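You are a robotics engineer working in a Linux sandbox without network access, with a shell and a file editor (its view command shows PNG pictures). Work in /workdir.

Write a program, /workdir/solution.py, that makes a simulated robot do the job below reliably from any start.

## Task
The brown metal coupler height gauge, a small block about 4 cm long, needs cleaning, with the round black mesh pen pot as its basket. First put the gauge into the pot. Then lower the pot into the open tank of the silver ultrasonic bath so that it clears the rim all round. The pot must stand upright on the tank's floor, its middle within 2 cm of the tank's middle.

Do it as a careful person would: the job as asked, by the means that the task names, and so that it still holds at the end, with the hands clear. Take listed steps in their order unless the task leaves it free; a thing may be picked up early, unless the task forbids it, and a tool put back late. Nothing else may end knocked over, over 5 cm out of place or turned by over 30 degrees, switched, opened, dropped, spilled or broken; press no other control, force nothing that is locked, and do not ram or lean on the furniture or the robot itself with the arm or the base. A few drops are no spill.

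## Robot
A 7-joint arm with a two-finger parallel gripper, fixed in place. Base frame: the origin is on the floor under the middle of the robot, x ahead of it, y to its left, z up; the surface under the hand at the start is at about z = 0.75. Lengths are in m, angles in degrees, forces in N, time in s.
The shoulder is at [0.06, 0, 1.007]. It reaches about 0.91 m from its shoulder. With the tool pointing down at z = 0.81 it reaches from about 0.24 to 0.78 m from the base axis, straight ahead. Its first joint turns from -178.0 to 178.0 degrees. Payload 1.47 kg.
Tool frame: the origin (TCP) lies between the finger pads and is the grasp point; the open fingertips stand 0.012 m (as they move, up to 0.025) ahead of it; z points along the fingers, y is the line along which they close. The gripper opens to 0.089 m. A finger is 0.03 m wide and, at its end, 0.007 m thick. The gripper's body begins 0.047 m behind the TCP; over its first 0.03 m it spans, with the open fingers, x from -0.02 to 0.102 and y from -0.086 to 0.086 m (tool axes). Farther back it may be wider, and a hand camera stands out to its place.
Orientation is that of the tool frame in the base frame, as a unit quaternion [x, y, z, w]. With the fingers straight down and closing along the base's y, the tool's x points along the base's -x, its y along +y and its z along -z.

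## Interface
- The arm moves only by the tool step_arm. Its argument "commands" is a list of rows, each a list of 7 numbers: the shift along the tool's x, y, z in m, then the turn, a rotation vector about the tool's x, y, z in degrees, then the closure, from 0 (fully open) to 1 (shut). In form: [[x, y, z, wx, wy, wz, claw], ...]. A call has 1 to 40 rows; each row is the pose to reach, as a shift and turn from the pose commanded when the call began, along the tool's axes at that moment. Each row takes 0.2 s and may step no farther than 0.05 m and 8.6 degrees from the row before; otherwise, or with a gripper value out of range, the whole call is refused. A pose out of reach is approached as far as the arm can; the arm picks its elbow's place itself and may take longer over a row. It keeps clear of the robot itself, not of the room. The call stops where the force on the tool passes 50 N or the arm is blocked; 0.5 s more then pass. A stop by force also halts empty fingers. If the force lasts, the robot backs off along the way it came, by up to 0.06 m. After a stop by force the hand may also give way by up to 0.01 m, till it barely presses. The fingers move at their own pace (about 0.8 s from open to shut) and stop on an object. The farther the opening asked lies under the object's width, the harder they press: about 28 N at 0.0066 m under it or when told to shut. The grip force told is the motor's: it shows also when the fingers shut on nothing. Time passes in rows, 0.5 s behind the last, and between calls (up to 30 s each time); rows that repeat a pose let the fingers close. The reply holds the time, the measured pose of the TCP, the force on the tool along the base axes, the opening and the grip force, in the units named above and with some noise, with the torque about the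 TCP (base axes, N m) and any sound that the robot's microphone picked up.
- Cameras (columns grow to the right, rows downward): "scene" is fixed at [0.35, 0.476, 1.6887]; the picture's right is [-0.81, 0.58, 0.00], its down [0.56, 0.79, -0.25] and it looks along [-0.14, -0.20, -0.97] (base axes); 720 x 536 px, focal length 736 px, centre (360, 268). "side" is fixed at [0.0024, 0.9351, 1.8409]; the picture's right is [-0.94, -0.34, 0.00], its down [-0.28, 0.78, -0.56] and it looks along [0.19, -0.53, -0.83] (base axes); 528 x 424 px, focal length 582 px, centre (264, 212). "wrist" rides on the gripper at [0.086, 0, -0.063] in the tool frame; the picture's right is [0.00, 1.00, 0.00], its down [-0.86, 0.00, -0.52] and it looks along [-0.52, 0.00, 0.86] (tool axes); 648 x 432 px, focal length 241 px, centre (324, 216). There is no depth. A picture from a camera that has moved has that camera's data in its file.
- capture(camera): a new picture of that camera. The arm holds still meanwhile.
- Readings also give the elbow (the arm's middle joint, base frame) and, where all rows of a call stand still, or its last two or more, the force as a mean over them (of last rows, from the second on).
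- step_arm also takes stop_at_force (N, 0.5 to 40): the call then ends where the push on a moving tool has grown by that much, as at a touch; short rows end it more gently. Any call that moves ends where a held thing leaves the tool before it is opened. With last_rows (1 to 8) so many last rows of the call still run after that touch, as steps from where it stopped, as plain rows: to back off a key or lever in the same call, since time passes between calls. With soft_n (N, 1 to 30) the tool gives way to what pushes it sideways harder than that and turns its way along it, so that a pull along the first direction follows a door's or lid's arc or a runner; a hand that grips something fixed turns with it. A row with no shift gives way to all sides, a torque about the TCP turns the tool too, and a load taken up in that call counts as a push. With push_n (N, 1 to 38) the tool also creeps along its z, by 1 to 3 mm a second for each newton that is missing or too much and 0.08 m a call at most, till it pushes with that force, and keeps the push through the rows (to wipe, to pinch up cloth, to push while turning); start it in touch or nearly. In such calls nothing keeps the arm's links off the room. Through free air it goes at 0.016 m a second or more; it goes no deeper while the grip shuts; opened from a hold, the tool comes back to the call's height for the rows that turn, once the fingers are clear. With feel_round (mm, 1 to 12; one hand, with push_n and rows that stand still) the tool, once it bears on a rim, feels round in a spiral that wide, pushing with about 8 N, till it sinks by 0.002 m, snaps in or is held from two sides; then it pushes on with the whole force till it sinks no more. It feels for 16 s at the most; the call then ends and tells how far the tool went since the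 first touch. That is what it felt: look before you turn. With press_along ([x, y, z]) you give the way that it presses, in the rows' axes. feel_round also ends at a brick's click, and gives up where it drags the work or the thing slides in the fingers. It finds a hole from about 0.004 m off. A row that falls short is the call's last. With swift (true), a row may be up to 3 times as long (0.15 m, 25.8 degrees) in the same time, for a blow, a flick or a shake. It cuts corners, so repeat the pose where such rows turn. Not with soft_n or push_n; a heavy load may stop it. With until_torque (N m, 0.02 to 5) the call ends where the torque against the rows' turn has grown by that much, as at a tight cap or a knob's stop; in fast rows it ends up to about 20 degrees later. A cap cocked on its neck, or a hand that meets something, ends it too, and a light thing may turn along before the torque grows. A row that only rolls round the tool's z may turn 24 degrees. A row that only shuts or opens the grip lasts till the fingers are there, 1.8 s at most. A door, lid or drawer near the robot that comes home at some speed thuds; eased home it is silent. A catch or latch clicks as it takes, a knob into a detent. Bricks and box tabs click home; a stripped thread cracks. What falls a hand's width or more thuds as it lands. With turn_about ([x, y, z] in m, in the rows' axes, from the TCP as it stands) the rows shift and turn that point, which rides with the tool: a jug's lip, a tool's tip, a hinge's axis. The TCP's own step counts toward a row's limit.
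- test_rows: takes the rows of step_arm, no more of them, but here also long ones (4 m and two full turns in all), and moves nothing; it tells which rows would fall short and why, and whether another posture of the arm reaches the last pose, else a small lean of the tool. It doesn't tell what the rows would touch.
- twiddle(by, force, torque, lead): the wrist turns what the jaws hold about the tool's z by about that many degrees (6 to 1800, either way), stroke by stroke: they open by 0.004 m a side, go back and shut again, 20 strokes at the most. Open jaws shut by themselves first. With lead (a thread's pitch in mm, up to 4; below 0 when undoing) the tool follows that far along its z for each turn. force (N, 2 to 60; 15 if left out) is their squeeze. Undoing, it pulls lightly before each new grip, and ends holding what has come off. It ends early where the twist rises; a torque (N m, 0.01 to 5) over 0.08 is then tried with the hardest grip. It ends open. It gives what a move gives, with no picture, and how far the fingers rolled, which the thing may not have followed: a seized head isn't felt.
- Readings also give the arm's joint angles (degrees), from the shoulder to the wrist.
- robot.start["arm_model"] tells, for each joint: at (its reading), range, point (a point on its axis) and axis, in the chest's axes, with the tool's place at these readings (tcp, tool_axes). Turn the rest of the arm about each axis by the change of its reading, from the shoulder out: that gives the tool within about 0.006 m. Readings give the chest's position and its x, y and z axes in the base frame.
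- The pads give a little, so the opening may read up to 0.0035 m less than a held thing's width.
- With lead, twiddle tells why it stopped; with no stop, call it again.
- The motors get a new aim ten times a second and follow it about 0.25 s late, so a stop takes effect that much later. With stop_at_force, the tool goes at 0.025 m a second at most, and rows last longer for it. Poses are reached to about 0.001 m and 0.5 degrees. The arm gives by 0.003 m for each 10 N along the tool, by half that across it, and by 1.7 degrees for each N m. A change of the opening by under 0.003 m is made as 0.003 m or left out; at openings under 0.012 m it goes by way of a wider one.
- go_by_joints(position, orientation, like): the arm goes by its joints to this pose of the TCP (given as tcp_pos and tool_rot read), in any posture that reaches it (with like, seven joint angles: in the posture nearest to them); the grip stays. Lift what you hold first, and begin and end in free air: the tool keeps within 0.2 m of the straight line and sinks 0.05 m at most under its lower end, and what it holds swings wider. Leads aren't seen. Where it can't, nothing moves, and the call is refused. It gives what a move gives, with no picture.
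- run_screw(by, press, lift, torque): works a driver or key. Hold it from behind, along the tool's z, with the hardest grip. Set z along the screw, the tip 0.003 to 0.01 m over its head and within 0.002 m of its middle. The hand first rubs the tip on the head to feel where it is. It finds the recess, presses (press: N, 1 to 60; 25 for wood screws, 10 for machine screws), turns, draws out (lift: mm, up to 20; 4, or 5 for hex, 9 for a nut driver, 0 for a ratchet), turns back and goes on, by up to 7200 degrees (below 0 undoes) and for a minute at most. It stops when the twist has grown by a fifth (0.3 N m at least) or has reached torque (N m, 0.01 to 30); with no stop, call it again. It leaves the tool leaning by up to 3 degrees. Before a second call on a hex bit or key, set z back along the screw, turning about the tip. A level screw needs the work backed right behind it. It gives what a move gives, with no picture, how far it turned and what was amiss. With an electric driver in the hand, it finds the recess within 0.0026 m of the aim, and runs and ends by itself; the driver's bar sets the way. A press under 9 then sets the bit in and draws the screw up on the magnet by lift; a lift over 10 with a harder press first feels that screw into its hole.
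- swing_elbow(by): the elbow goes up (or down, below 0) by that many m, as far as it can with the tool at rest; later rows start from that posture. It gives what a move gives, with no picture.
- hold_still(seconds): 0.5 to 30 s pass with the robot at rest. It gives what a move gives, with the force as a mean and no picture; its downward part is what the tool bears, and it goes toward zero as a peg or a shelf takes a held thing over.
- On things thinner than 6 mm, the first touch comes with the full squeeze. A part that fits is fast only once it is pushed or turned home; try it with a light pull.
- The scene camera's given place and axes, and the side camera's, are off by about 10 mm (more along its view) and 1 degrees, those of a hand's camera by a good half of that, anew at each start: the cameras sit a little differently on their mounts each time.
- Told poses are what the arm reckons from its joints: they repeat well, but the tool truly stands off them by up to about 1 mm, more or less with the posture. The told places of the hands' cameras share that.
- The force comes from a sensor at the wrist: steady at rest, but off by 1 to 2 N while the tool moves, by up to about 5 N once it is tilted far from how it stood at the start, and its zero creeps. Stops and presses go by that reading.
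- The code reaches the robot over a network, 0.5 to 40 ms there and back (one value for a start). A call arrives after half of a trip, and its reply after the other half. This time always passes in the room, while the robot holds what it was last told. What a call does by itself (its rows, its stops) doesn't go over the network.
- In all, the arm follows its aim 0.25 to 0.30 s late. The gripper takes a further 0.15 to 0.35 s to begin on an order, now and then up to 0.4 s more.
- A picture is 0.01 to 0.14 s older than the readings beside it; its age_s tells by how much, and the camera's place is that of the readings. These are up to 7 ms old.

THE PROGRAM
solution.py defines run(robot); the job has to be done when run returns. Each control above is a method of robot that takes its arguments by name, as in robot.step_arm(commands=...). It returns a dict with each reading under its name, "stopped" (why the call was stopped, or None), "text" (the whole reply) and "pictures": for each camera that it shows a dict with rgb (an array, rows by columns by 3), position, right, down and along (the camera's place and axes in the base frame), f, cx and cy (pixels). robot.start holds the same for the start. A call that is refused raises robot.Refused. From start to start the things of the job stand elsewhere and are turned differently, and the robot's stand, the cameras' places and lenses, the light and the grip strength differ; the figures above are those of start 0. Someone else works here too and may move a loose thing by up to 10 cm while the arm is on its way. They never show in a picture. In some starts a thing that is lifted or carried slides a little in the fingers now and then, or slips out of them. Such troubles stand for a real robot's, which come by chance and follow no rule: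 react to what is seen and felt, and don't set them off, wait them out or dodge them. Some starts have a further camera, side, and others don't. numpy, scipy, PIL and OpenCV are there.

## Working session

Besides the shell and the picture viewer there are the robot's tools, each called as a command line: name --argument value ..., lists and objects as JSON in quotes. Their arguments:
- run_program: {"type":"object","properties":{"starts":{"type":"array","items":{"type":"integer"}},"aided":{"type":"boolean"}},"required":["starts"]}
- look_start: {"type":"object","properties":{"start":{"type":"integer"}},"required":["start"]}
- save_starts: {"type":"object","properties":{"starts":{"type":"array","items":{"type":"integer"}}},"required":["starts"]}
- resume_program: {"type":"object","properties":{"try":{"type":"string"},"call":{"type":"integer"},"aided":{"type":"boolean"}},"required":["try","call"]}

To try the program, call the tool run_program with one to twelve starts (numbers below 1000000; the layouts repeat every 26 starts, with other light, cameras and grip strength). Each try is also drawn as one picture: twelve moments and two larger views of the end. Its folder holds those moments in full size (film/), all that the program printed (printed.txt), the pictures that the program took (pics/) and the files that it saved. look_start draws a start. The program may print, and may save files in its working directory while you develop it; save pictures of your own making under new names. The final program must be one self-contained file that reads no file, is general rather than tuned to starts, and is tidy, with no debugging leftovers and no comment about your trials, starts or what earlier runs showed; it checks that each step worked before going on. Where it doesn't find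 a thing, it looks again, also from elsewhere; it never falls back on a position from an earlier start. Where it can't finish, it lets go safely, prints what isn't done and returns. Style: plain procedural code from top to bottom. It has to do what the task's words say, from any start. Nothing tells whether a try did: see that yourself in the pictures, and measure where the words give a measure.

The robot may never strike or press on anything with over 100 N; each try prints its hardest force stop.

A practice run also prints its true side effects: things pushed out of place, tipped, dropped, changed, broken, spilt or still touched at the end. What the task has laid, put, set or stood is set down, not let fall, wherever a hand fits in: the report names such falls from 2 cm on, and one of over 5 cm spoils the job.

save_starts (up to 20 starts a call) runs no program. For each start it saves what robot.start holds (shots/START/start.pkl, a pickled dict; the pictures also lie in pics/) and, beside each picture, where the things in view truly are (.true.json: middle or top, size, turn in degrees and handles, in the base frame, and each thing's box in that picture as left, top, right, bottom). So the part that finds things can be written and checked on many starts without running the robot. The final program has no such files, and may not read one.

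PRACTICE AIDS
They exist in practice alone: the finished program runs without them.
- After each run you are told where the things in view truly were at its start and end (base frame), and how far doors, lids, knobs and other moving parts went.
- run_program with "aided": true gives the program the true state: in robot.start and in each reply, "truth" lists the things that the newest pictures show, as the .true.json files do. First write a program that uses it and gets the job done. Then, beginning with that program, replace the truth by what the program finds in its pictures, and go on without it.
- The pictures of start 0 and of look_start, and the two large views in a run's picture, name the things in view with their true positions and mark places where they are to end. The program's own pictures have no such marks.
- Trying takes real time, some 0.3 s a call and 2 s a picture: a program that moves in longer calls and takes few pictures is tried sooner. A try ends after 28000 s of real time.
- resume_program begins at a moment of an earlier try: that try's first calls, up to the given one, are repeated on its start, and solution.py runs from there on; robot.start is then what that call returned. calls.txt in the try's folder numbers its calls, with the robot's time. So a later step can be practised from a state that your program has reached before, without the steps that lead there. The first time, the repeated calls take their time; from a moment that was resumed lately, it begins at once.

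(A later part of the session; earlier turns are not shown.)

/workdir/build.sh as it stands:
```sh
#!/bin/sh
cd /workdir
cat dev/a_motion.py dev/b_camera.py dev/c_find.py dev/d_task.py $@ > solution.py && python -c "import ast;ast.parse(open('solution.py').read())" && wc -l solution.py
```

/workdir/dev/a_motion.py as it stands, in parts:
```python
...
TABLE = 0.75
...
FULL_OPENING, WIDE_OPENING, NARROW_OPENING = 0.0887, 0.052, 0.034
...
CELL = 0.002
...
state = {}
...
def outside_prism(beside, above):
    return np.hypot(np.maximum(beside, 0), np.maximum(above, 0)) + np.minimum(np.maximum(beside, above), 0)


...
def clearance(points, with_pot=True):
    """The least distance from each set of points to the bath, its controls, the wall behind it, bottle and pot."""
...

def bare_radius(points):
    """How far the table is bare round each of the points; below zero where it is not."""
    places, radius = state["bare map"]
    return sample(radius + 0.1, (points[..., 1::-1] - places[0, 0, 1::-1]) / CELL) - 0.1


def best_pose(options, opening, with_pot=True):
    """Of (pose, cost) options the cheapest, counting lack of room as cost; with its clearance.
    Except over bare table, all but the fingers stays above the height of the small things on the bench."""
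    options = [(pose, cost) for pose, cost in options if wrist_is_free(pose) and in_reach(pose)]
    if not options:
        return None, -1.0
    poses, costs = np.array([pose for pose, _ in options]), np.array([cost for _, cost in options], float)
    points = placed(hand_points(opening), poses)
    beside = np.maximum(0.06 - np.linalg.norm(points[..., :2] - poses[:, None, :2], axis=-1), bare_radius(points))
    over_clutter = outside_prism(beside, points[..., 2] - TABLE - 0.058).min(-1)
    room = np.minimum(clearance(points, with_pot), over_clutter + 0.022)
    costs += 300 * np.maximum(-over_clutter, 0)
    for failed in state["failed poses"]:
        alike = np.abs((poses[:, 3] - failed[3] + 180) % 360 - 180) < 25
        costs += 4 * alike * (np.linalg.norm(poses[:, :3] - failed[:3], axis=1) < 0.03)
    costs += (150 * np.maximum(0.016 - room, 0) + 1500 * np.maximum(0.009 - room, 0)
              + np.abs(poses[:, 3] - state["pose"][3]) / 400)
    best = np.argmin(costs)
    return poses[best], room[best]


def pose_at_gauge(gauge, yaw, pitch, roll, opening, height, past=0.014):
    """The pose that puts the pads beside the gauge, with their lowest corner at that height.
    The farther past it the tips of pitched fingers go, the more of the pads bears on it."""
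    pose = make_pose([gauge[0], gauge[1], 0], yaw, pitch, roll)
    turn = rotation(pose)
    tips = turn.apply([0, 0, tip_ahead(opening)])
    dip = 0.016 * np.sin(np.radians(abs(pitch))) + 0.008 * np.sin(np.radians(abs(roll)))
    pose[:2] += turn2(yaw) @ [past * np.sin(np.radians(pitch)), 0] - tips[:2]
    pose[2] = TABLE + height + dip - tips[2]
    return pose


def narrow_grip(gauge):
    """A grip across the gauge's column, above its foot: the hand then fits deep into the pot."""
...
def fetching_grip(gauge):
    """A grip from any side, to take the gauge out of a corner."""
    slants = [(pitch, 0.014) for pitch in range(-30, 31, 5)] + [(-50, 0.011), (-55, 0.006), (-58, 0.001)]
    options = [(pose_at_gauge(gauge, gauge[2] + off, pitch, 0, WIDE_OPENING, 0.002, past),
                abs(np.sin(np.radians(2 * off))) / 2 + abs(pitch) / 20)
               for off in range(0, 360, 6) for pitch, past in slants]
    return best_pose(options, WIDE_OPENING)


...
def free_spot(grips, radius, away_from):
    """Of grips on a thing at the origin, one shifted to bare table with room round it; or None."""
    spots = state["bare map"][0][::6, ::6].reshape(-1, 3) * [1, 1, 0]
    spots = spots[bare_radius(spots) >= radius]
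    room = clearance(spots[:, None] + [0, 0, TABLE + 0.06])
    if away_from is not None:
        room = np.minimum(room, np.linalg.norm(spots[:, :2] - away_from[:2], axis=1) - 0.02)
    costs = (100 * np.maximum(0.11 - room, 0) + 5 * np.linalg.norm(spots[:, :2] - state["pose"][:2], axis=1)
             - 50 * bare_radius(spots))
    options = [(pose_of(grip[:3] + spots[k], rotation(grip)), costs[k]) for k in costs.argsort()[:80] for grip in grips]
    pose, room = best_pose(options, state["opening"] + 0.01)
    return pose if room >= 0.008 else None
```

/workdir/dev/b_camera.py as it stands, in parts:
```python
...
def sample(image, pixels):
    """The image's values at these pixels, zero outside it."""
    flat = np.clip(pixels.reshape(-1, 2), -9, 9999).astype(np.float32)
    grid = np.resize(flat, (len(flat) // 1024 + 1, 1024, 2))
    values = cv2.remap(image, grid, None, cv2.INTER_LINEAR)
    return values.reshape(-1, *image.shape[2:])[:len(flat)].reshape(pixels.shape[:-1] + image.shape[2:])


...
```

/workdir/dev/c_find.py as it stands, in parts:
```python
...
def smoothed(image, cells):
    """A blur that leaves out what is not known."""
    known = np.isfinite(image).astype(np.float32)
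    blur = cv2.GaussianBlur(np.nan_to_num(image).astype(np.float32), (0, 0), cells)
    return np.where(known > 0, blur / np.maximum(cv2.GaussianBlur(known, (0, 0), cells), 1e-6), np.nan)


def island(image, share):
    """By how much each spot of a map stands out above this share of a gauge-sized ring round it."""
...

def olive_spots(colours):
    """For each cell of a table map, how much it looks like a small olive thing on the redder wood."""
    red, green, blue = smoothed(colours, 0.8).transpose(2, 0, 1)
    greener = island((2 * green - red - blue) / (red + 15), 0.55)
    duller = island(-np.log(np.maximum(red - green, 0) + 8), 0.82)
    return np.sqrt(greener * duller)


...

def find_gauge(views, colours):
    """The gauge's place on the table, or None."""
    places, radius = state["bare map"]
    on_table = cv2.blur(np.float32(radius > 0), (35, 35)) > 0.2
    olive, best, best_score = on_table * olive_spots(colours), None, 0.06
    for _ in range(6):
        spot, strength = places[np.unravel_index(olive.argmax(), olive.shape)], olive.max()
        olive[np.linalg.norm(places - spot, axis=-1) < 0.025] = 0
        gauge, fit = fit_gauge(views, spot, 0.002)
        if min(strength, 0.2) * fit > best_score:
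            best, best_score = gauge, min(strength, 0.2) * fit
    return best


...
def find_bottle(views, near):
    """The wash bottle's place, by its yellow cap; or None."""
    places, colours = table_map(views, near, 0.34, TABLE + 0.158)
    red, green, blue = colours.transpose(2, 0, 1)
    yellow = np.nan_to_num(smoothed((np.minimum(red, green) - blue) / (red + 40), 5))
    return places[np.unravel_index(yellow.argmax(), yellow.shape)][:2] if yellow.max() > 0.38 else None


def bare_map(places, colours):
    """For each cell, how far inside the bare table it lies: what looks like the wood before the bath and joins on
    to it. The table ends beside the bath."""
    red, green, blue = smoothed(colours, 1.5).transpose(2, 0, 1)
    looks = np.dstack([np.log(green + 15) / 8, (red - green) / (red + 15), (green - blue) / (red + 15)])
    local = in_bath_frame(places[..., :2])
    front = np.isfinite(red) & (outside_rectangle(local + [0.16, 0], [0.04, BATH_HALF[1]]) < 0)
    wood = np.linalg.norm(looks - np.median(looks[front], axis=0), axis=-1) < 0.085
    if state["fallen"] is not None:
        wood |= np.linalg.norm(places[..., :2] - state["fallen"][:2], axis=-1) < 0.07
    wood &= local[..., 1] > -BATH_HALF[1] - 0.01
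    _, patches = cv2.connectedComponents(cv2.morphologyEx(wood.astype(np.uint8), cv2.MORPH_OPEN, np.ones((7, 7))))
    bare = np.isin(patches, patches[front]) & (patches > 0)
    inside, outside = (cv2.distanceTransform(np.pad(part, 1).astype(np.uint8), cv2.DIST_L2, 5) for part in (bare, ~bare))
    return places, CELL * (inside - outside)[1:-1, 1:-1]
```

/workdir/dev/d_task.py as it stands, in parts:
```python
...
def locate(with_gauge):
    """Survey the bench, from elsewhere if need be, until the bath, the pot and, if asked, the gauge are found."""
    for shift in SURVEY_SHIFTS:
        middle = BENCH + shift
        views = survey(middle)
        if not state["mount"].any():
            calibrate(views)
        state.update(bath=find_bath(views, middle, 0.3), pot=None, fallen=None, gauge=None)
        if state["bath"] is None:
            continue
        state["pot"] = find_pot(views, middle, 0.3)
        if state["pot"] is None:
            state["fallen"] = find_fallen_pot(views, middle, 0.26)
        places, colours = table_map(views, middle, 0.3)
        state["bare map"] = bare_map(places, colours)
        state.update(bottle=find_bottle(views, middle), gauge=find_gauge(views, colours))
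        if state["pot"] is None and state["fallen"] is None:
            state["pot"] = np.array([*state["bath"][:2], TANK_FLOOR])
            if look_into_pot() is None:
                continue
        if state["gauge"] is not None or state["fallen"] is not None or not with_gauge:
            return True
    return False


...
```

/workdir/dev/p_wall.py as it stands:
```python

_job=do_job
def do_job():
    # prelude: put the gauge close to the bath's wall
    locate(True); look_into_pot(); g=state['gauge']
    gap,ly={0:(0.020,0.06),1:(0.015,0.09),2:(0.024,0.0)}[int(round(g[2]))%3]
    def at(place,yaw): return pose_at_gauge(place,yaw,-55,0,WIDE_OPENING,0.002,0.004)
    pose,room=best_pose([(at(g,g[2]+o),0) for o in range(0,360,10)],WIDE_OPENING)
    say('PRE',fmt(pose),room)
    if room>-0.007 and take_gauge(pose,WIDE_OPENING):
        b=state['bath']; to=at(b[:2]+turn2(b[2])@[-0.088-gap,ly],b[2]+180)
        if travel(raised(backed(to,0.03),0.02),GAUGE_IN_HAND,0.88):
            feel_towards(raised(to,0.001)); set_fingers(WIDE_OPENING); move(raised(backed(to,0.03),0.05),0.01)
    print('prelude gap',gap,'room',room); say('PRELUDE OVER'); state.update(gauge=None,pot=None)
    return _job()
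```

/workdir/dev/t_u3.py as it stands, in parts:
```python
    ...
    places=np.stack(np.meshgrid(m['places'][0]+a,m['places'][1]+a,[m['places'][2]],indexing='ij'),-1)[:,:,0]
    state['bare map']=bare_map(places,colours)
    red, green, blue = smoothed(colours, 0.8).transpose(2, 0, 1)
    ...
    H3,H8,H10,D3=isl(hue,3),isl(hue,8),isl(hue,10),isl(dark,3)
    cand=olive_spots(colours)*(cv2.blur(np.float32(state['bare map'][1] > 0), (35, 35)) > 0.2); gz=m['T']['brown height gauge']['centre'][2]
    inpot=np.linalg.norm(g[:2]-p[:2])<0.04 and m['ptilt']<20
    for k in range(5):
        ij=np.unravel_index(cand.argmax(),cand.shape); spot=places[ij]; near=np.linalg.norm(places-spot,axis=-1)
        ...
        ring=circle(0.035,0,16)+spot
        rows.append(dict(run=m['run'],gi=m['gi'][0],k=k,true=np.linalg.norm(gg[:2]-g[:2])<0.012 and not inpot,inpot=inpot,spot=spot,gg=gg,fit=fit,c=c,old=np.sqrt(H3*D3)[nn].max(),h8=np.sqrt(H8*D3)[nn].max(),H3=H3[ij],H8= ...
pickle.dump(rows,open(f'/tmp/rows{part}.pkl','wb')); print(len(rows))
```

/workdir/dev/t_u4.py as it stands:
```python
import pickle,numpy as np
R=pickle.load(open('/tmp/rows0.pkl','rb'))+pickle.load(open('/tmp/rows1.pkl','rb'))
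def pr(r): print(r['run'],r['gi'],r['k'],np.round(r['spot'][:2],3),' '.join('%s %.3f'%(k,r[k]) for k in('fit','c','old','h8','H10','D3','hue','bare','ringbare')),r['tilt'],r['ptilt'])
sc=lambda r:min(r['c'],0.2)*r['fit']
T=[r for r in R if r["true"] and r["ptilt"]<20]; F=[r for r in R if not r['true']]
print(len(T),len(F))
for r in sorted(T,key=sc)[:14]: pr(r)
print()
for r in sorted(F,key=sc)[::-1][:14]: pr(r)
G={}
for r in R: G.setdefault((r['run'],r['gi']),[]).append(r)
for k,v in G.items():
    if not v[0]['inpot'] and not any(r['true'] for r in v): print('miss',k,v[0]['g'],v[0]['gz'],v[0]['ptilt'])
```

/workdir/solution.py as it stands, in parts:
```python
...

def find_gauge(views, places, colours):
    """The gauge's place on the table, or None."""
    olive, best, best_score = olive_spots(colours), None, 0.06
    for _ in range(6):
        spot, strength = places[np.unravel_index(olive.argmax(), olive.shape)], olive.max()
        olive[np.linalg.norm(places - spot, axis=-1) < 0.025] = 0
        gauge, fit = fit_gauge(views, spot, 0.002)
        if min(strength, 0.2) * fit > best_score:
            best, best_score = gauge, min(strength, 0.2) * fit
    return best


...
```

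View /workdir/m.png

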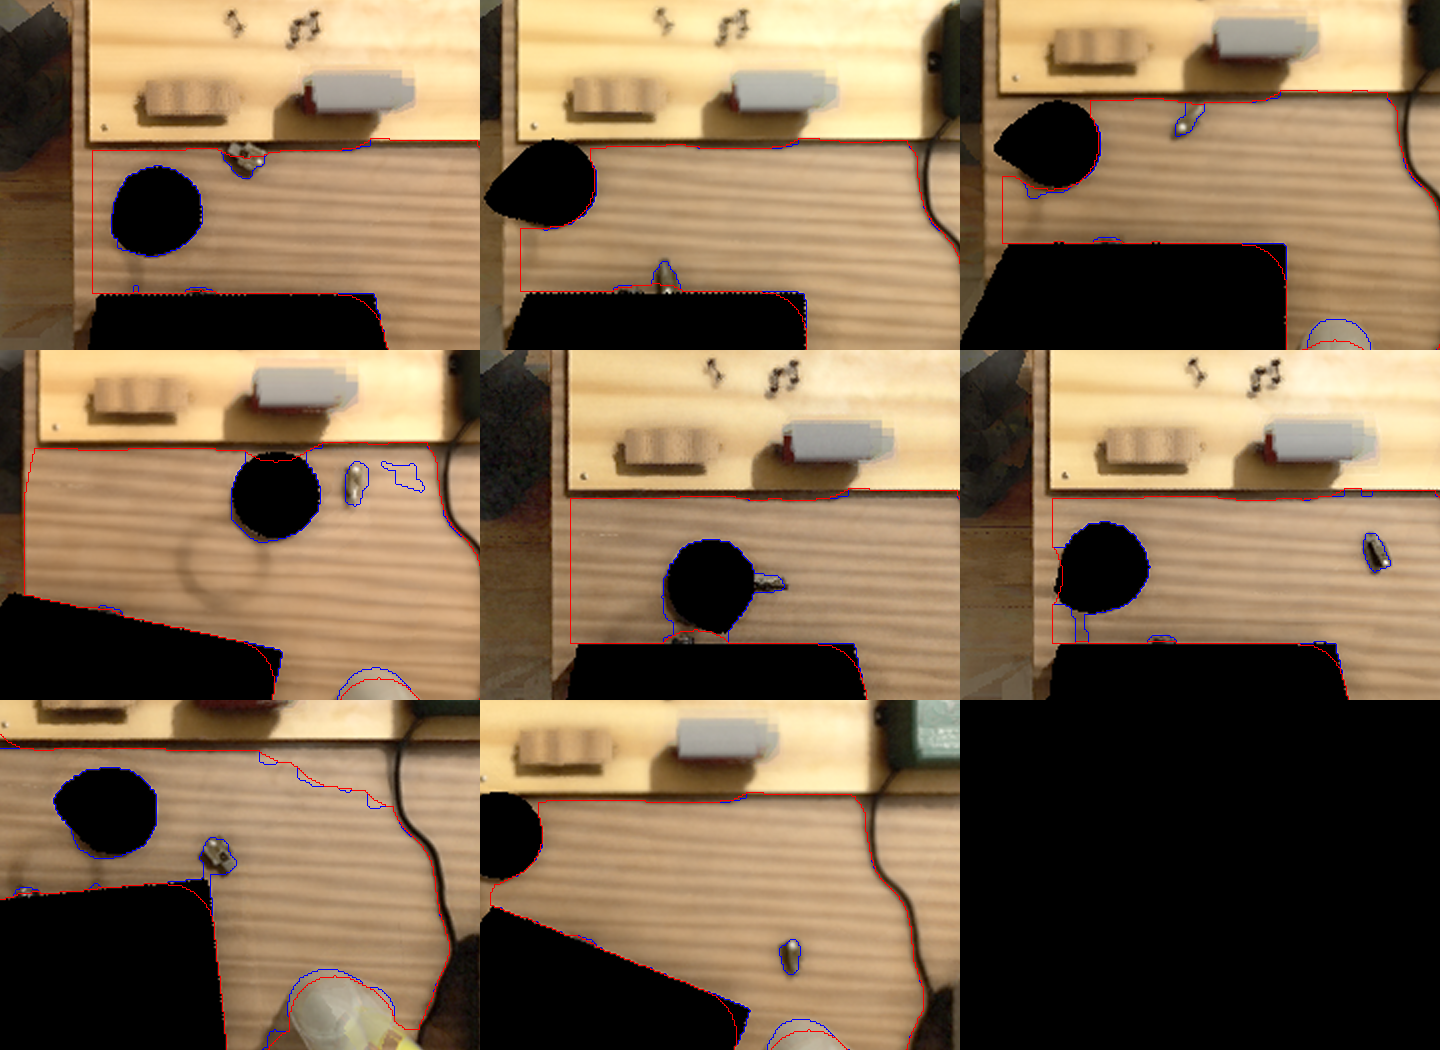

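```bash
cd /workdir; python - <<'E'
def sub(f,*pairs):
    s=open(f).read()
    for a,b in pairs:
        assert s.count(a)==1,(f,a,s.count(a)); s=s.replace(a,b)
    open(f,'w').write(s)
sub('dev/c_find.py',
('''def olive_spots(colours):
    """For each cell of a table map, how much it looks like a small olive thing on the redder wood."""
    red, green, blue = smoothed(colours, 0.8).transpose(2, 0, 1)
    greener = island((2 * green - red - blue) / (red + 15), 0.55)
''','''def olive_spots(places, colours):
    """For each cell of a table map, how much it looks like a small olive thing on the redder wood.
    On the bare table, half of what is round it may be the yellow baseboard."""
    red, green, blue = smoothed(colours, 0.8).transpose(2, 0, 1)
    greener = island((2 * green - red - blue) / (red + 15), np.where(table_depths(places)[1] > -0.01, 0.55, 0.82))
'''),
('''def find_gauge(views, colours):
    """The gauge's place on the table, or None."""
    places, radius = state["bare map"]
    on_table = cv2.blur(np.float32(radius > 0), (35, 35)) > 0.2
    olive, best, best_score = on_table * olive_spots(colours), None, 0.06
''','''def find_gauge(views, places, colours):
    """The gauge's place on the table, or None. It takes more to find it there once it has been in the pot."""
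    olive, best, best_score = olive_spots(places, colours), None, 0.06 if state["loaded"] else 0.05
'''),
('''def bare_map(places, colours):
    """For each cell, how far inside the bare table it lies: what looks like the wood before the bath and joins on
    to it. The table ends beside the bath."""
''','''def depth_inside(mask):
    inside, outside = (cv2.distanceTransform(np.pad(part, 1), cv2.DIST_L2, 5) for part in (mask, 1 - mask))
    return CELL * (inside - outside)[1:-1, 1:-1]


def bare_map(places, colours):
    """The map for table_depths. Bare table is what looks like the wood before the bath and joins on to it;
    it ends beside the bath."""
'''),
('''    bare = np.isin(patches, patches[front]) & (patches > 0)
    inside, outside = (cv2.distanceTransform(np.pad(part, 1).astype(np.uint8), cv2.DIST_L2, 5) for part in (bare, ~bare))
    return places, CELL * (inside - outside)[1:-1, 1:-1]
''','''    bare = np.uint8(np.isin(patches, patches[front]) & (patches > 0))
    filled = cv2.morphologyEx(bare, cv2.MORPH_CLOSE, cv2.getStructuringElement(cv2.MORPH_ELLIPSE, (45, 45)))
    return places, np.dstack([depth_inside(bare), depth_inside(filled)])
'''))
sub('dev/d_task.py',('gauge=find_gauge(views, colours))','gauge=find_gauge(views, places, colours))'))
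sub('dev/a_motion.py',
('''def bare_radius(points):
    """How far the table is bare round each of the points; below zero where it is not."""
    places, radius = state["bare map"]
    return sample(radius + 0.1, (points[..., 1::-1] - places[0, 0, 1::-1]) / CELL) - 0.1
''','''def table_depths(points):
    """How far the points lie inside the bare table, and how far once small things on it count as table too."""
    places, depths = state["bare map"]
    return np.moveaxis(sample(depths + 0.1, (points[..., 1::-1] - places[0, 0, 1::-1]) / CELL) - 0.1, -1, 0)
'''),
('''    Except over bare table, all but the fingers stays above the height of the small things on the bench."""''',
'''    Off the bare table the fingers stay above the baseboard, and the rest of the hand above the small things on it."""'''),
('''    beside = np.maximum(0.06 - np.linalg.norm(points[..., :2] - poses[:, None, :2], axis=-1), bare_radius(points))
    over_clutter = outside_prism(beside, points[..., 2] - TABLE - 0.058).min(-1)
    room = np.minimum(clearance(points, with_pot), over_clutter + 0.022)
''','''    bare, filled = table_depths(points)
    beside = np.maximum(0.06 - np.linalg.norm(points[..., :2] - poses[:, None, :2], axis=-1), bare)
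    over_clutter = outside_prism(beside, points[..., 2] - TABLE - 0.058).min(-1)
    over_board = outside_prism(filled, points[..., 2] - TABLE - 0.014).min(-1)
    room = np.min([clearance(points, with_pot), over_clutter + 0.022, over_board + 0.012], axis=0)
'''),
('''def pose_at_gauge(gauge, yaw, pitch, roll, opening, height, past=0.014):
    """The pose that puts the pads beside the gauge, with their lowest corner at that height.
    The farther past it the tips of pitched fingers go, the more of the pads bears on it."""''',
'''def pose_at_gauge(gauge, yaw, pitch, roll, opening, height, aside=0.0):
    """The pose that puts the pads beside the gauge, with their lowest corner at that height."""'''),
('[past * np.sin(np.radians(pitch)), 0]','[0.014 * np.sin(np.radians(pitch)) + aside, 0]'),
('''    slants = [(pitch, 0.014) for pitch in range(-30, 31, 5)] + [(-50, 0.011), (-55, 0.006), (-58, 0.001)]
    options = [(pose_at_gauge(gauge, gauge[2] + off, pitch, 0, WIDE_OPENING, 0.002, past),
                abs(np.sin(np.radians(2 * off))) / 2 + abs(pitch) / 20)
               for off in range(0, 360, 6) for pitch, past in slants]
''','''    slants = [(pitch, 0) for pitch in range(-30, 31, 5)]
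    slants += [(0, -0.01), (0, 0.01), (-50, 0.002), (-55, 0.007), (-58, 0.011)]
    options = [(pose_at_gauge(gauge, gauge[2] + off, pitch, 0, WIDE_OPENING, 0.002, aside),
                abs(np.sin(np.radians(2 * off))) / 2 + abs(pitch) / 20 + 30 * abs(aside))
               for off in range(0, 360, 6) for pitch, aside in slants]
'''),
('spots = spots[bare_radius(spots) >= radius]','spots = spots[table_depths(spots)[0] >= radius]'),
('- 50 * bare_radius(spots))','- 50 * table_depths(spots)[0])'))
s=open('dev/t_u3.py').read()
s=s.replace("cand=olive_spots(colours)*(cv2.blur(np.float32(state['bare map'][1] > 0), (35, 35)) > 0.2);","cand=olive_spots(places,colours);").replace("bare_radius(spot[None])[0]","table_depths(spot[None])[1][0]").replace("bare_radius(ring)","table_depths(ring)[0]")
s+='''
'''
s=s.replace("    for k in range(5):","""    if not inpot and m['ptilt']<20:
        bo=m['T'].get('wash bottle'); state.update({'bottle':np.array(bo['centre'][:2]) if bo else None,'failed poses':[],'pose':vs[-1]['pose']})
        pn,rn=narrow_grip(g)
        if rn<0.012:
            t0=time.time(); pf,rf=fetching_grip(g); print(m['run'],m['gi'][0],g,'narrow %.3f'%rn,pn,'fetch %.3f'%rf,pf,'%.1fs'%(time.time()-t0))
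    for k in range(5):""")
open('dev/t_u3.py','w').write(s)
E
sed -i 's/pose_at_gauge(place,yaw,-55,0,WIDE_OPENING,0.002,0.004)/pose_at_gauge(place,yaw,-55,0,WIDE_OPENING,0.002,0.008)/' dev/p_wall.py
(OMP_NUM_THREADS=1 python dev/t_u3.py 0 & OMP_NUM_THREADS=1 python dev/t_u3.py 1; wait) 2>&1 | tail -60; sed -i 's/\[:14\]/[:8]/g' dev/t_u4.py; python dev/t_u4.py | grep -v -E "miss.*(start34|start49|025_start14)"; grep -n "left the tool" runs/026_start29/calls.txt | cut -c1-150; sed -n 108,120p runs/026_start29/calls.txt | cut -c1-200
```

```text
011_start2 0 [ 0.302  0.607 83.   ] narrow 0.011 [  0.2999   0.6091   0.7828 -89.       5.2087 -11.9109] fetch 0.019 [ 0.3006  0.6072  0.7767 -7.      9.9255 -1.2187] 0.3s
026_start14 19 [  0.227   0.509 135.   ] narrow 0.010 [   0.2293    0.5067    0.7832 -225.      -12.7279   12.7279] fetch 0.013 [   0.227     0.509     0.7743 -183.        0.        0.    ] 0.3s
011_start22 0 [ 0.373  0.657 64.   ] narrow 0.011 [   0.3721    0.6551    0.7822 -116.        5.2605   10.7855] fetch 0.016 [   0.372     0.656     0.7767 -134.        6.9466    7.1934] 0.2s
013_start28 0 [ 0.302  0.607 83.   ] narrow 0.011 [  0.2999   0.6091   0.7828 -89.       5.2087 -11.9109] fetch 0.019 [ 0.3006  0.6072  0.7767 -7.      9.9255 -1.2187] 0.3s
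026_start29 43 [   0.265    0.526 -116.   ] narrow 0.007 [   0.2694    0.5257    0.782  -108.      -11.3647   -2.6162] fetch 0.009 [   0.2608    0.5261    0.7793 -182.       29.9817   -1.047 ] 0.3s
026_start29 49 [   0.265    0.526 -116.   ] narrow 0.007 [   0.2694    0.5257    0.782  -108.      -11.3647   -2.6162] fetch 0.009 [   0.2608    0.5261    0.7793 -182.       29.9817   -1.047 ] 0.3s
026_start29 55 [   0.265    0.526 -116.   ] narrow 0.007 [   0.2694    0.5257    0.782  -108.      -11.3647   -2.6162] fetch 0.009 [   0.2608    0.5261    0.7793 -182.       29.9817   -1.047 ] 0.3s
026_start29 61 [   0.265    0.526 -116.   ] narrow 0.007 [   0.2694    0.5257    0.782  -108.      -11.3647   -2.6162] fetch 0.009 [   0.2636    0.5262    0.7767 -188.        9.9027   -1.3917] 0.3s
024_start37 0 [ 0.242  0.633 -4.   ] narrow 0.001 [   0.2398    0.6377    0.7842 -192.       15.5275  -13.5239] fetch 0.013 [  0.242    0.6337   0.7756 -88.       0.1745  -4.997 ] 0.3s
023_start40 10 [  0.273   0.458 141.   ] narrow 0.011 [   0.2729    0.4618    0.7838 -235.        6.2286  -17.6126] fetch 0.011 [   0.2733    0.4586    0.7756 -117.       -2.27     -4.455 ] 0.3s
023_start49 0 [   0.319    0.559 -104.   ] narrow -0.004 [   0.3138    0.5583    0.7842 -120.       17.6603   10.5885] fetch 0.009 [   0.3081    0.5675    0.7779 -218.       43.3406  -33.8614] 0.3s
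023_start49 8 [   0.319    0.559 -104.   ] narrow -0.004 [   0.3138    0.5583    0.7842 -120.       17.6603   10.5885] fetch 0.009 [ 0.3169  0.5591  0.7777 -2.     14.9909 -0.5235] 0.3s
400
010_start1 0 [  0.308   0.388 -48.   ] narrow 0.010 [  0.3043   0.389    0.7838 -48.      15.7601 -10.031 ] fetch 0.016 [ 0.306   0.3873  0.7777 18.     14.2658  4.6353] 0.4s
010_start11 0 [ 0.242  0.633 -4.   ] narrow 0.001 [   0.2398    0.6377    0.7842 -192.       15.5275  -13.5239] fetch 0.009 [  0.2421   0.6337   0.7756 -94.      -0.3488  -4.9878] 0.3s
011_start19 0 [ 0.242  0.583 88.   ] narrow 0.011 [  0.2378   0.5831   0.7804 -92.       9.9939  -0.349 ] fetch 0.016 [   0.2409    0.5856    0.7784 -248.        7.4921  -18.5437] 0.4s
010_start23 0 [   0.319    0.559 -104.   ] narrow -0.004 [   0.3138    0.5583    0.7842 -120.       17.6603   10.5885] fetch 0.009 [   0.3081    0.5675    0.7779 -218.       43.3406  -33.8614] 0.3s
013_start26 19 [ 0.263  0.499 37.   ] narrow 0.005 [   0.2595    0.5022    0.7832 -159.       14.7866   -5.0354] fetch 0.012 [  0.2611   0.5011   0.7784 -47.      13.64   -14.6271] 0.3s
013_start26 27 [ 0.263  0.499 37.   ] narrow 0.005 [   0.2595    0.5022    0.7832 -159.       14.7866   -5.0354] fetch 0.012 [  0.2609   0.5009   0.7784 -41.      15.0942 -13.1212] 0.3s
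013_start26 35 [ 0.263  0.499 37.   ] narrow 0.005 [   0.2595    0.5022    0.7832 -159.       14.7866   -5.0354] fetch 0.012 [  0.2611   0.5011   0.7784 -47.      13.64   -14.6271] 0.3s
013_start26 43 [ 0.263  0.499 37.   ] narrow 0.005 [   0.2595    0.5022    0.7832 -159.       14.7866   -5.0354] fetch 0.012 [  0.2611   0.5011   0.7784 -47.      13.64   -14.6271] 0.3s
013_start26 51 [ 0.263  0.499 37.   ] narrow 0.005 [   0.2595    0.5022    0.7832 -159.       14.7866   -5.0354] fetch 0.012 [  0.2611   0.5011   0.7784 -47.      13.64   -14.6271] 0.3s
013_start27 0 [  0.308   0.388 -48.   ] narrow 0.010 [  0.3043   0.389    0.7838 -48.      15.7601 -10.031 ] fetch 0.016 [ 0.306   0.3873  0.7777 18.     14.2658  4.6353] 0.3s
020_start37 0 [ 0.242  0.633 -4.   ] narrow 0.001 [   0.2398    0.6377    0.7842 -192.       15.5275  -13.5239] fetch 0.012 [  0.2421   0.6337   0.7756 -94.      -0.3488  -4.9878] 0.3s
020_start37 10 [ 0.24   0.632 -1.   ] narrow 0.002 [   0.2382    0.6369    0.7842 -197.       14.2898  -14.8257] fetch 0.010 [  0.24     0.6327   0.7756 -91.      -0.0873  -4.9992] 0.3s
020_start37 19 [ 0.245  0.633 -4.   ] narrow -0.001 [   0.2428    0.6377    0.7842 -192.       15.5275  -13.5239] fetch 0.016 [  0.2451   0.6344   0.7767 -94.      -0.6976  -9.9756] 0.3s
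020_start37 28 [ 0.238  0.634 16.   ] narrow -0.006 [   0.2348    0.6382    0.7842 -180.       18.      -10.    ] fetch 0.010 [  0.2378   0.6347   0.7756 -74.       1.3782  -4.8063] 0.3s
020_start37 37 [ 0.238  0.634 16.   ] narrow -0.006 [   0.2348    0.6382    0.7842 -180.       18.      -10.    ] fetch 0.010 [  0.2378   0.6347   0.7756 -74.       1.3782  -4.8063] 0.3s
023_start41 0 [ 0.327  0.584 -5.   ] narrow 0.009 [  0.323    0.5807   0.7842 -13.      19.7882   5.6946] fetch 0.010 [ 0.3242  0.584   0.7784  1.     19.997   0.349 ] 0.3s
023_start45 0 [ 0.242  0.583 88.   ] narrow 0.011 [  0.2378   0.5831   0.7804 -92.       9.9939  -0.349 ] fetch 0.016 [   0.2409    0.5856    0.7784 -248.        7.4921  -18.5437] 0.3s
023_start45 10 [ 0.238  0.584 94.   ] narrow 0.009 [  0.2359   0.5839   0.78   -86.       4.9878   0.3488] fetch 0.015 [   0.2372    0.586     0.7777 -248.        5.6191  -13.9078] 0.3s
023_start47 10 [  0.374   0.652 -55.   ] narrow 0.009 [  0.3697   0.6501   0.7832 -39.      15.619    0.2196] fetch 0.013 [  0.3712   0.6526   0.7784 -13.      19.4874  -4.499 ] 0.2s
023_start47 37 [   0.363    0.68  -101.   ] narrow 0.009 [  0.3587   0.6791   0.782  -93.      10.3003   5.4684] fetch 0.020 [   0.3609    0.6797    0.7777 -173.       14.8882    1.828 ] 0.2s
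023_start47 55 [   0.335    0.567 -114.   ] narrow 0.009 [   0.335     0.567     0.7794 -114.        0.        0.    ] fetch 0.016 [  0.335    0.567    0.7743 -24.       0.       0.    ] 0.3s
023_start48 0 [ 0.373  0.657 64.   ] narrow 0.011 [   0.3721    0.6551    0.7822 -116.        5.2605   10.7855] fetch 0.016 [   0.372     0.656     0.7767 -134.        6.9466    7.1934] 0.2s
023_start50 19 [ 0.342  0.569 87.   ] narrow 0.003 [  0.34     0.5713   0.7828 -93.       4.3651 -12.2452] fetch -0.002 [   0.3413    0.5717    0.7784 -255.        5.1764  -19.3185] 0.3s
023_start50 26 [ 0.342  0.569 87.   ] narrow 0.011 [  0.3378   0.5692   0.7804 -93.       9.9863  -0.5234] fetch 0.018 [ 0.3413  0.569   0.7756 -3.      4.9931 -0.2617] 0.3s
026_start51 9 [   0.389    0.466 -174.   ] narrow -0.005 [ 0.3854  0.4698  0.7842  6.     18.9467 -8.0637] fetch 0.001 [   0.3718    0.4716    0.7774 -198.       55.1613  -17.923 ] 0.3s
026_start51 17 [   0.389    0.466 -174.   ] narrow -0.005 [ 0.3854  0.4698  0.7842  6.     18.9467 -8.0637] fetch 0.001 [   0.3718    0.4716    0.7774 -198.       55.1613  -17.923 ] 0.3s
420
118 685
026_start29 19 0 [0.344 0.554] fit 0.315 c 0.170 old 0.160 h8 0.170 H10 0.039 D3 0.762 hue -0.004 bare 0.060 ringbare 1.000 125 0
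023_start50 26 0 [0.342 0.57 ] fit 0.401 c 0.176 old 0.164 h8 0.176 H10 0.041 D3 0.768 hue 0.019 bare 0.062 ringbare 1.000 125 0
023_start50 19 0 [0.34  0.569] fit 0.377 c 0.191 old 0.180 h8 0.192 H10 0.054 D3 0.709 hue 0.031 bare 0.064 ringbare 0.750 125 0
026_start29 25 0 [0.346 0.552] fit 0.386 c 0.200 old 0.196 h8 0.200 H10 0.050 D3 0.817 hue 0.008 bare 0.058 ringbare 1.000 125 0
026_start14 19 1 [0.238 0.508] fit 0.545 c 0.143 old 0.138 h8 0.143 H10 0.077 D3 0.268 hue 0.074 bare 0.027 ringbare 0.812 0 0
020_start37 37 0 [0.24  0.632] fit 0.424 c 0.207 old 0.203 h8 0.207 H10 0.076 D3 0.567 hue 0.030 bare 0.038 ringbare 0.938 0 0
020_start37 28 0 [0.242 0.634] fit 0.434 c 0.199 old 0.188 h8 0.199 H10 0.078 D3 0.521 hue 0.031 bare 0.040 ringbare 1.000 0 0
013_start26 43 1 [0.264 0.498] fit 0.444 c 0.269 old 0.257 h8 0.269 H10 0.105 D3 0.707 hue 0.083 bare 0.044 ringbare 0.938 180 0

018_start33 18 0 [0.    0.818] fit 0.331 c 0.246 old 0.246 h8 0.357 H10 1.003 D3 0.116 hue 1.074 bare -0.034 ringbare 0.000 0 0
013_start33 30 0 [0.    0.818] fit 0.368 c 0.173 old 0.173 h8 0.257 H10 1.010 D3 0.068 hue 1.067 bare -0.034 ringbare 0.000 22 90
019_start34 32 1 [0.352 0.441] fit 0.339 c 0.171 old 0.186 h8 0.196 H10 0.101 D3 0.367 hue -0.022 bare -0.028 ringbare 0.000 11 180
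019_start34 53 2 [0.352 0.439] fit 0.345 c 0.160 old 0.180 h8 0.203 H10 0.125 D3 0.353 hue -0.015 bare -0.022 ringbare 0.062 11 180
019_start34 46 1 [0.352 0.438] fit 0.334 c 0.152 old 0.175 h8 0.194 H10 0.121 D3 0.323 hue -0.008 bare -0.026 ringbare 0.062 11 180
019_start34 25 1 [0.353 0.44 ] fit 0.314 c 0.156 old 0.166 h8 0.183 H10 0.109 D3 0.333 hue -0.029 bare -0.028 ringbare 0.000 11 180
010_start0 0 0 [0.466 0.686] fit 0.244 c 0.395 old 0.395 h8 0.537 H10 0.493 D3 0.621 hue 0.593 bare -0.026 ringbare 0.062 0 0
023_start45 0 0 [0.476 0.758] fit 0.226 c 0.298 old 0.298 h8 0.403 H10 0.501 D3 0.279 hue 0.544 bare -0.049 ringbare 0.000 0 0
108 222.6 s capture
109 225.2 s step_arm
110 225.2 s capture
111 228.4 s step_arm
112 228.4 s capture
113 236.1 s step_arm
114 240.0 s step_arm
115 240.0 s capture
116 244.3 s step_arm
117 244.3 s capture
118 247.6 s step_arm
119 249.4 s step_arm
120 250.3 s step_arm
```

```bash
cd /workdir; cat > /tmp/sub.py <<'E'
def sub(f,*pairs):
    s=open(f).read()
    for a,b in pairs:
        assert s.count(a)==1,(f,a,s.count(a)); s=s.replace(a,b)
    open(f,'w').write(s)
E
python - <<'E'
exec(open('/tmp/sub.py').read())
sub('dev/c_find.py',('''    greener = island((2 * green - red - blue) / (red + 15), np.where(table_depths(places)[1] > -0.01, 0.55, 0.82))
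''','''    hue = (2 * green - red - blue) / (red + 15)
    greener = island(hue, np.where(table_depths(places)[1] > -0.01, 0.55, 0.82)) * (smoothed(hue, 2.5) < 0.25)
'''),('''    return np.sqrt(greener * duller)
''','''    return np.sqrt(greener * duller) * (clearance(places[:, :, None], with_pot=False) > 0.004)
'''))
sub('dev/d_task.py',('''        state["bare map"] = bare_map(places, colours)
        state.update(bottle=find_bottle(views, middle), gauge=find_gauge(views, places, colours))
''','''        state.update({"bottle": find_bottle(views, middle), "bare map": bare_map(places, colours)})
        state["gauge"] = find_gauge(views, places, colours)
'''))
s=open('dev/t_u3.py').read()
s=s.replace("    if not inpot and m['ptilt']<20:","    if 0:").replace("    state['bare map']=bare_map","    bo=m['T'].get('wash bottle'); state['bottle']=np.array(bo['centre'][:2]) if bo else None\n    state['bare map']=bare_map")
open('dev/t_u3.py','w').write(s)
E
(OMP_NUM_THREADS=1 python dev/t_u3.py 0 & OMP_NUM_THREADS=1 python dev/t_u3.py 1; wait) 2>&1 | tail -60; python dev/t_u4.py | grep -v -E "miss.*(start34|start49|025_start14)"; python -c "
exec(open('dev/t_u4.py').read().split('def pr')[0]); print(sorted(round(float(r['hue']),3) for r in R if r['true'])[-8:])"; sed -n 120,128p runs/026_start29/calls.txt; ./build.sh dev/trace.py
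```

```text
400
420
119 684
026_start14 19 4 [0.214 0.516] fit 0.377 c 0.030 old 0.005 h8 0.049 H10 0.026 D3 0.037 hue 0.026 bare 0.002 ringbare 0.562 0 0
026_start29 19 0 [0.344 0.554] fit 0.315 c 0.170 old 0.160 h8 0.170 H10 0.039 D3 0.762 hue -0.004 bare 0.060 ringbare 1.000 125 0
023_start50 26 0 [0.342 0.57 ] fit 0.401 c 0.176 old 0.164 h8 0.176 H10 0.041 D3 0.768 hue 0.019 bare 0.062 ringbare 1.000 125 0
023_start50 19 0 [0.34  0.569] fit 0.377 c 0.191 old 0.180 h8 0.192 H10 0.054 D3 0.709 hue 0.031 bare 0.064 ringbare 0.750 125 0
026_start29 25 0 [0.346 0.552] fit 0.386 c 0.200 old 0.196 h8 0.200 H10 0.050 D3 0.817 hue 0.008 bare 0.058 ringbare 1.000 125 0
026_start14 19 0 [0.238 0.508] fit 0.545 c 0.143 old 0.138 h8 0.143 H10 0.077 D3 0.268 hue 0.074 bare 0.027 ringbare 0.812 0 0
020_start37 37 0 [0.24  0.632] fit 0.424 c 0.207 old 0.203 h8 0.207 H10 0.076 D3 0.567 hue 0.030 bare 0.038 ringbare 0.938 0 0
020_start37 28 0 [0.242 0.634] fit 0.434 c 0.199 old 0.188 h8 0.199 H10 0.078 D3 0.521 hue 0.031 bare 0.040 ringbare 1.000 0 0

023_start50 19 1 [0.254 0.705] fit 0.403 c 0.110 old 0.000 h8 0.110 H10 0.040 D3 0.347 hue 0.024 bare 0.006 ringbare 0.562 125 0
026_start29 55 1 [0.1  0.34] fit 0.322 c 0.132 old 0.132 h8 0.146 H10 0.077 D3 0.306 hue 0.027 bare -0.072 ringbare 0.000 180 0
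021_start34 0 0 [0.204 0.649] fit 0.424 c 0.098 old 0.000 h8 0.098 H10 0.037 D3 0.266 hue 0.046 bare 0.006 ringbare 0.562 133 91
013_start31 0 1 [0.084 0.498] fit 0.203 c 0.216 old 0.216 h8 0.240 H10 0.130 D3 0.476 hue 0.207 bare -0.056 ringbare 0.000 0 0
018_start33 6 0 [0.203 0.601] fit 0.395 c 0.099 old 0.000 h8 0.099 H10 0.034 D3 0.314 hue 0.009 bare 0.006 ringbare 0.562 0 0
011_start4 0 3 [0.201 0.732] fit 0.419 c 0.093 old 0.000 h8 0.093 H10 0.051 D3 0.215 hue 0.053 bare 0.002 ringbare 0.500 0 0
025_start14 27 0 [0.208 0.636] fit 0.418 c 0.092 old 0.000 h8 0.092 H10 0.028 D3 0.354 hue 0.030 bare 0.010 ringbare 0.562 179 91
020_start33 0 1 [0.202 0.598] fit 0.402 c 0.095 old 0.000 h8 0.095 H10 0.034 D3 0.317 hue 0.016 bare 0.004 ringbare 0.562 0 0
[0.11, 0.111, 0.114, 0.116, 0.118, 0.12, 0.12, 0.125]
120 250.3 s step_arm
121 252.3 s step_arm
122 253.6 s step_arm
123 256.6 s step_arm
124 256.6 s capture
125 258.9 s step_arm
126 260.4 s step_arm
127 265.9 s step_arm
128 267.1 s step_arm
1040 solution.py
```

```bash
cd /workdir; python - <<'E'
exec(open('/tmp/sub.py').read())
sub('dev/c_find.py',('''    """The gauge's place on the table, or None. It takes more to find it there once it has been in the pot."""
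    olive, best, best_score = olive_spots(places, colours), None, 0.06 if state["loaded"] else 0.05
''','''    """The gauge's place on the table, or None."""
    olive, best, best_score = olive_spots(places, colours), None, 0.05
'''))
E
./build.sh dev/trace.py
```

```text
1040 solution.py
```

resume_program --try "026_start29" --call 122 --aided true

```text
start 29: the program ran to its end; ended at 422 s after 79 calls; force stops 0; side effects: none; picture: runs/027_start29/film.png
truly, at the start (base frame, m): brown height gauge middle [0.318, 0.625, 0.756], turned -78.0 degrees; pen pot middle [0.319, 0.437, 0.799], turned -141.0 degrees; bath top [0.497, 0.515, 0.81], turned -90.0 degrees; flat wagon middle [0.21, 0.47, 0.772], turned -90.0 degrees; ultrasonic bath power button middle [0.407, 0.421, 0.776], slid to -0.0 (shut 0.0, open 0.002)
truly, at the end (base frame, m): brown height gauge middle [0.495, 0.513, 0.82], turned -119.0 degrees; pen pot middle [0.496, 0.516, 0.859], turned -139.0 degrees; bath top [0.497, 0.515, 0.81], turned -90.0 degrees; ultrasonic bath middle [0.497, 0.515, 0.84], turned -90.0 degrees; ultrasonic bath timer knob middle [0.401, 0.481, 0.782], turned to 0.0 degrees (shut 0.0, open 270.0); ultrasonic bath power button middle [0.407, 0.421, 0.776], slid to -0.0 (shut 0.0, open 0.002); ultrasonic bath plug middle [0.677, 0.64, 0.86], turned -90.0 degrees; wash bottle middle [0.529, 0.705, 0.855], turned 180.0 degrees; ultrasonic bath cord middle [0.639, 0.634, 0.774]; throttle plug middle [0.677, 0.75, 0.86], turned -90.0 degrees; flat wagon middle [0.21, 0.47, 0.772], turned -90.0 degrees; goods van middle [0.21, 0.62, 0.787], turned -90.0 degrees; throttle cord middle [0.474, 0.791, 0.761]
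truly, parts that move: ultrasonic bath power button slides from 0 (shut) to 2 (open) mm: -0 at the start, -0 to -0 on the way, -0 at the end; ultrasonic bath timer knob turns from 0 (shut) to 270 (open) degrees: 0 at the start, 0 to 0 on the way, 0 at the end; throttle power key slides from 0 (shut) to 2 (open) mm: -0 at the start, -0 to -0 on the way, -0 at the end; direction slider slides from 0 (shut) to 18 (open) mm: 18 at the start, 18 to 18 on the way, 18 at the end; label printer power button slides from 0 (shut) to 2 (open) mm: -0 at the start, -0 to -0 on the way, -0 at the end; speed knob turns from 0 (shut) to 270 (open) degrees: 0 at the start, 0 to 0 on the way, 0 at the end; open wagon axle turns from 0 (shut) to 360 (open) degrees: -0 at the start, -0 to -0 on the way, -0 at the end
Done: the gauge is in the pot, and the pot stands in the middle of the tank.
```

```bash
cd /workdir; cut -c1-175 runs/027_start29/trace.txt | grep -E "_grip|take_gauge|STOP|put_|release_in|truth| grip|free_spot"
```

```text
      truth g [0.265, 0.526, 0.756] -116.0 180 p [0.319, 0.437, 0.799] 0
  narrow_grip ([0.27, 0.528, 0.782, -110.5, -11.468, -2.118],0.007) | t288 [0.254, 0.419, 0.945, -165.047, 14.332, 3.852] 0.0339 F 0.1 j [55, 15, -14, 64] 
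  fetching_grip ([0.262, 0.528, 0.779, -178.5, 29.99, 0.785],0.008) | t288 [0.254, 0.419, 0.945, -165.047, 14.332, 3.852] 0.0339 F 0.1 j [55, 15, -14, 64] 
      truth g [0.265, 0.526, 0.756] -116.0 180 p [0.319, 0.437, 0.799] 0
      truth g [0.265, 0.526, 0.756] -116.0 180 p [0.319, 0.437, 0.799] 0
      grip True | t303 [0.261, 0.528, 0.779, -178.458, 30.118, 0.753] 0.0381 F 9.4 j [65, 13, -56, 118] 
  take_gauge True | t303 [0.261, 0.528, 0.779, -178.458, 30.118, 0.753] 0.0381 F 9.4 j [65, 13, -56, 118] 
  grip True | t306 [0.261, 0.528, 0.779, -178.458, 30.118, 0.753] 0.0381 F 9.8 j [65, 13, -56, 118] 
  free_spot [0.302, 0.7, 0.779, -178.5, 29.99, 0.785] | t306 [0.261, 0.528, 0.779, -178.458, 30.118, 0.753] 0.0381 F 9.8 j [65, 13, -56, 118] 
   STOP stopped in row 12: the force on the tool changed by as much as was asked; the commanded pose now lie [0.302, 0.7, 0.779, -178.46, 29.645, 0.862] [-0.5, -0.2, 0.8]
  put_down None | t316 [0.302, 0.7, 0.849, -178.458, 30.011, 0.52] 0.0518 F 0.0 j [74, 12, -43, 92] 
put_gauge_in_pot None | t316 [0.302, 0.7, 0.849, -178.458, 30.011, 0.52] 0.0518 F 0.0 j [74, 12, -43, 92] 
      truth g [0.306, 0.699, 0.756] -117.0 180 p [0.319, 0.437, 0.799] 0
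  narrow_grip ([0.305, 0.699, 0.782, -118.5, 5.726, 10.546],0.027) | t346 [0.27, 0.441, 1.1, -169.673, -0.332, -0.145] 0.0339 F 0.2 j [64, 0, 0, 54] 
      truth g [0.306, 0.699, 0.756] -117.0 180 p [0.319, 0.437, 0.799] 0
      truth g [0.306, 0.699, 0.756] -117.0 180 p [0.319, 0.437, 0.799] 0
      grip True | t369 [0.306, 0.698, 0.782, -118.31, 5.691, 10.618] 0.0224 F 9.5 j [68, 5, -8, 13] 
  take_gauge True | t369 [0.306, 0.698, 0.782, -118.31, 5.691, 10.618] 0.0224 F 9.5 j [68, 5, -8, 13] 
      truth g [0.317, 0.433, 0.873] -120.0 168 p [0.319, 0.437, 0.799] 0
  release_in_pot True | t383 [0.32, 0.438, 0.91, -119.999, -0.057, 0.099] 0.0301 F 0.1 j [56, 4, -1, 0] 
put_gauge_in_pot None | t383 [0.32, 0.438, 0.91, -119.999, -0.057, 0.099] 0.0301 F 0.1 j [56, 4, -1, 0] 
      truth g [0.318, 0.435, 0.76] -120.0 180 p [0.319, 0.437, 0.799] 0
    pot_grip ([0.32, 0.438, 0.827, 0.0, 0.0, 0.0],0.031) | t385 [0.287, 0.382, 0.944, -119.994, 7.466, 12.801] 0.0301 F 0.1 j [55, 4, 2, -2] 
      truth g [0.318, 0.435, 0.76] -120.0 180 p [0.319, 0.437, 0.799] 0
      grip True | t402 [0.32, 0.438, 0.827, -0.229, 0.115, -0.0] 0.0787 F 11.7 j [59, 0, 0, -120] 
      truth g [0.498, 0.517, 0.982] -120.0 174 p [0.497, 0.517, 1.021] 6
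   STOP stopped in row 13: the force on the tool changed by as much as was asked; the commanded pose now lie [0.496, 0.516, 0.887, 0.802, 0.228, 0.116] [-0.5, 0.2, 0.1]
      truth g [0.495, 0.513, 0.82] -119.0 180 p [0.496, 0.516, 0.859] 0
```

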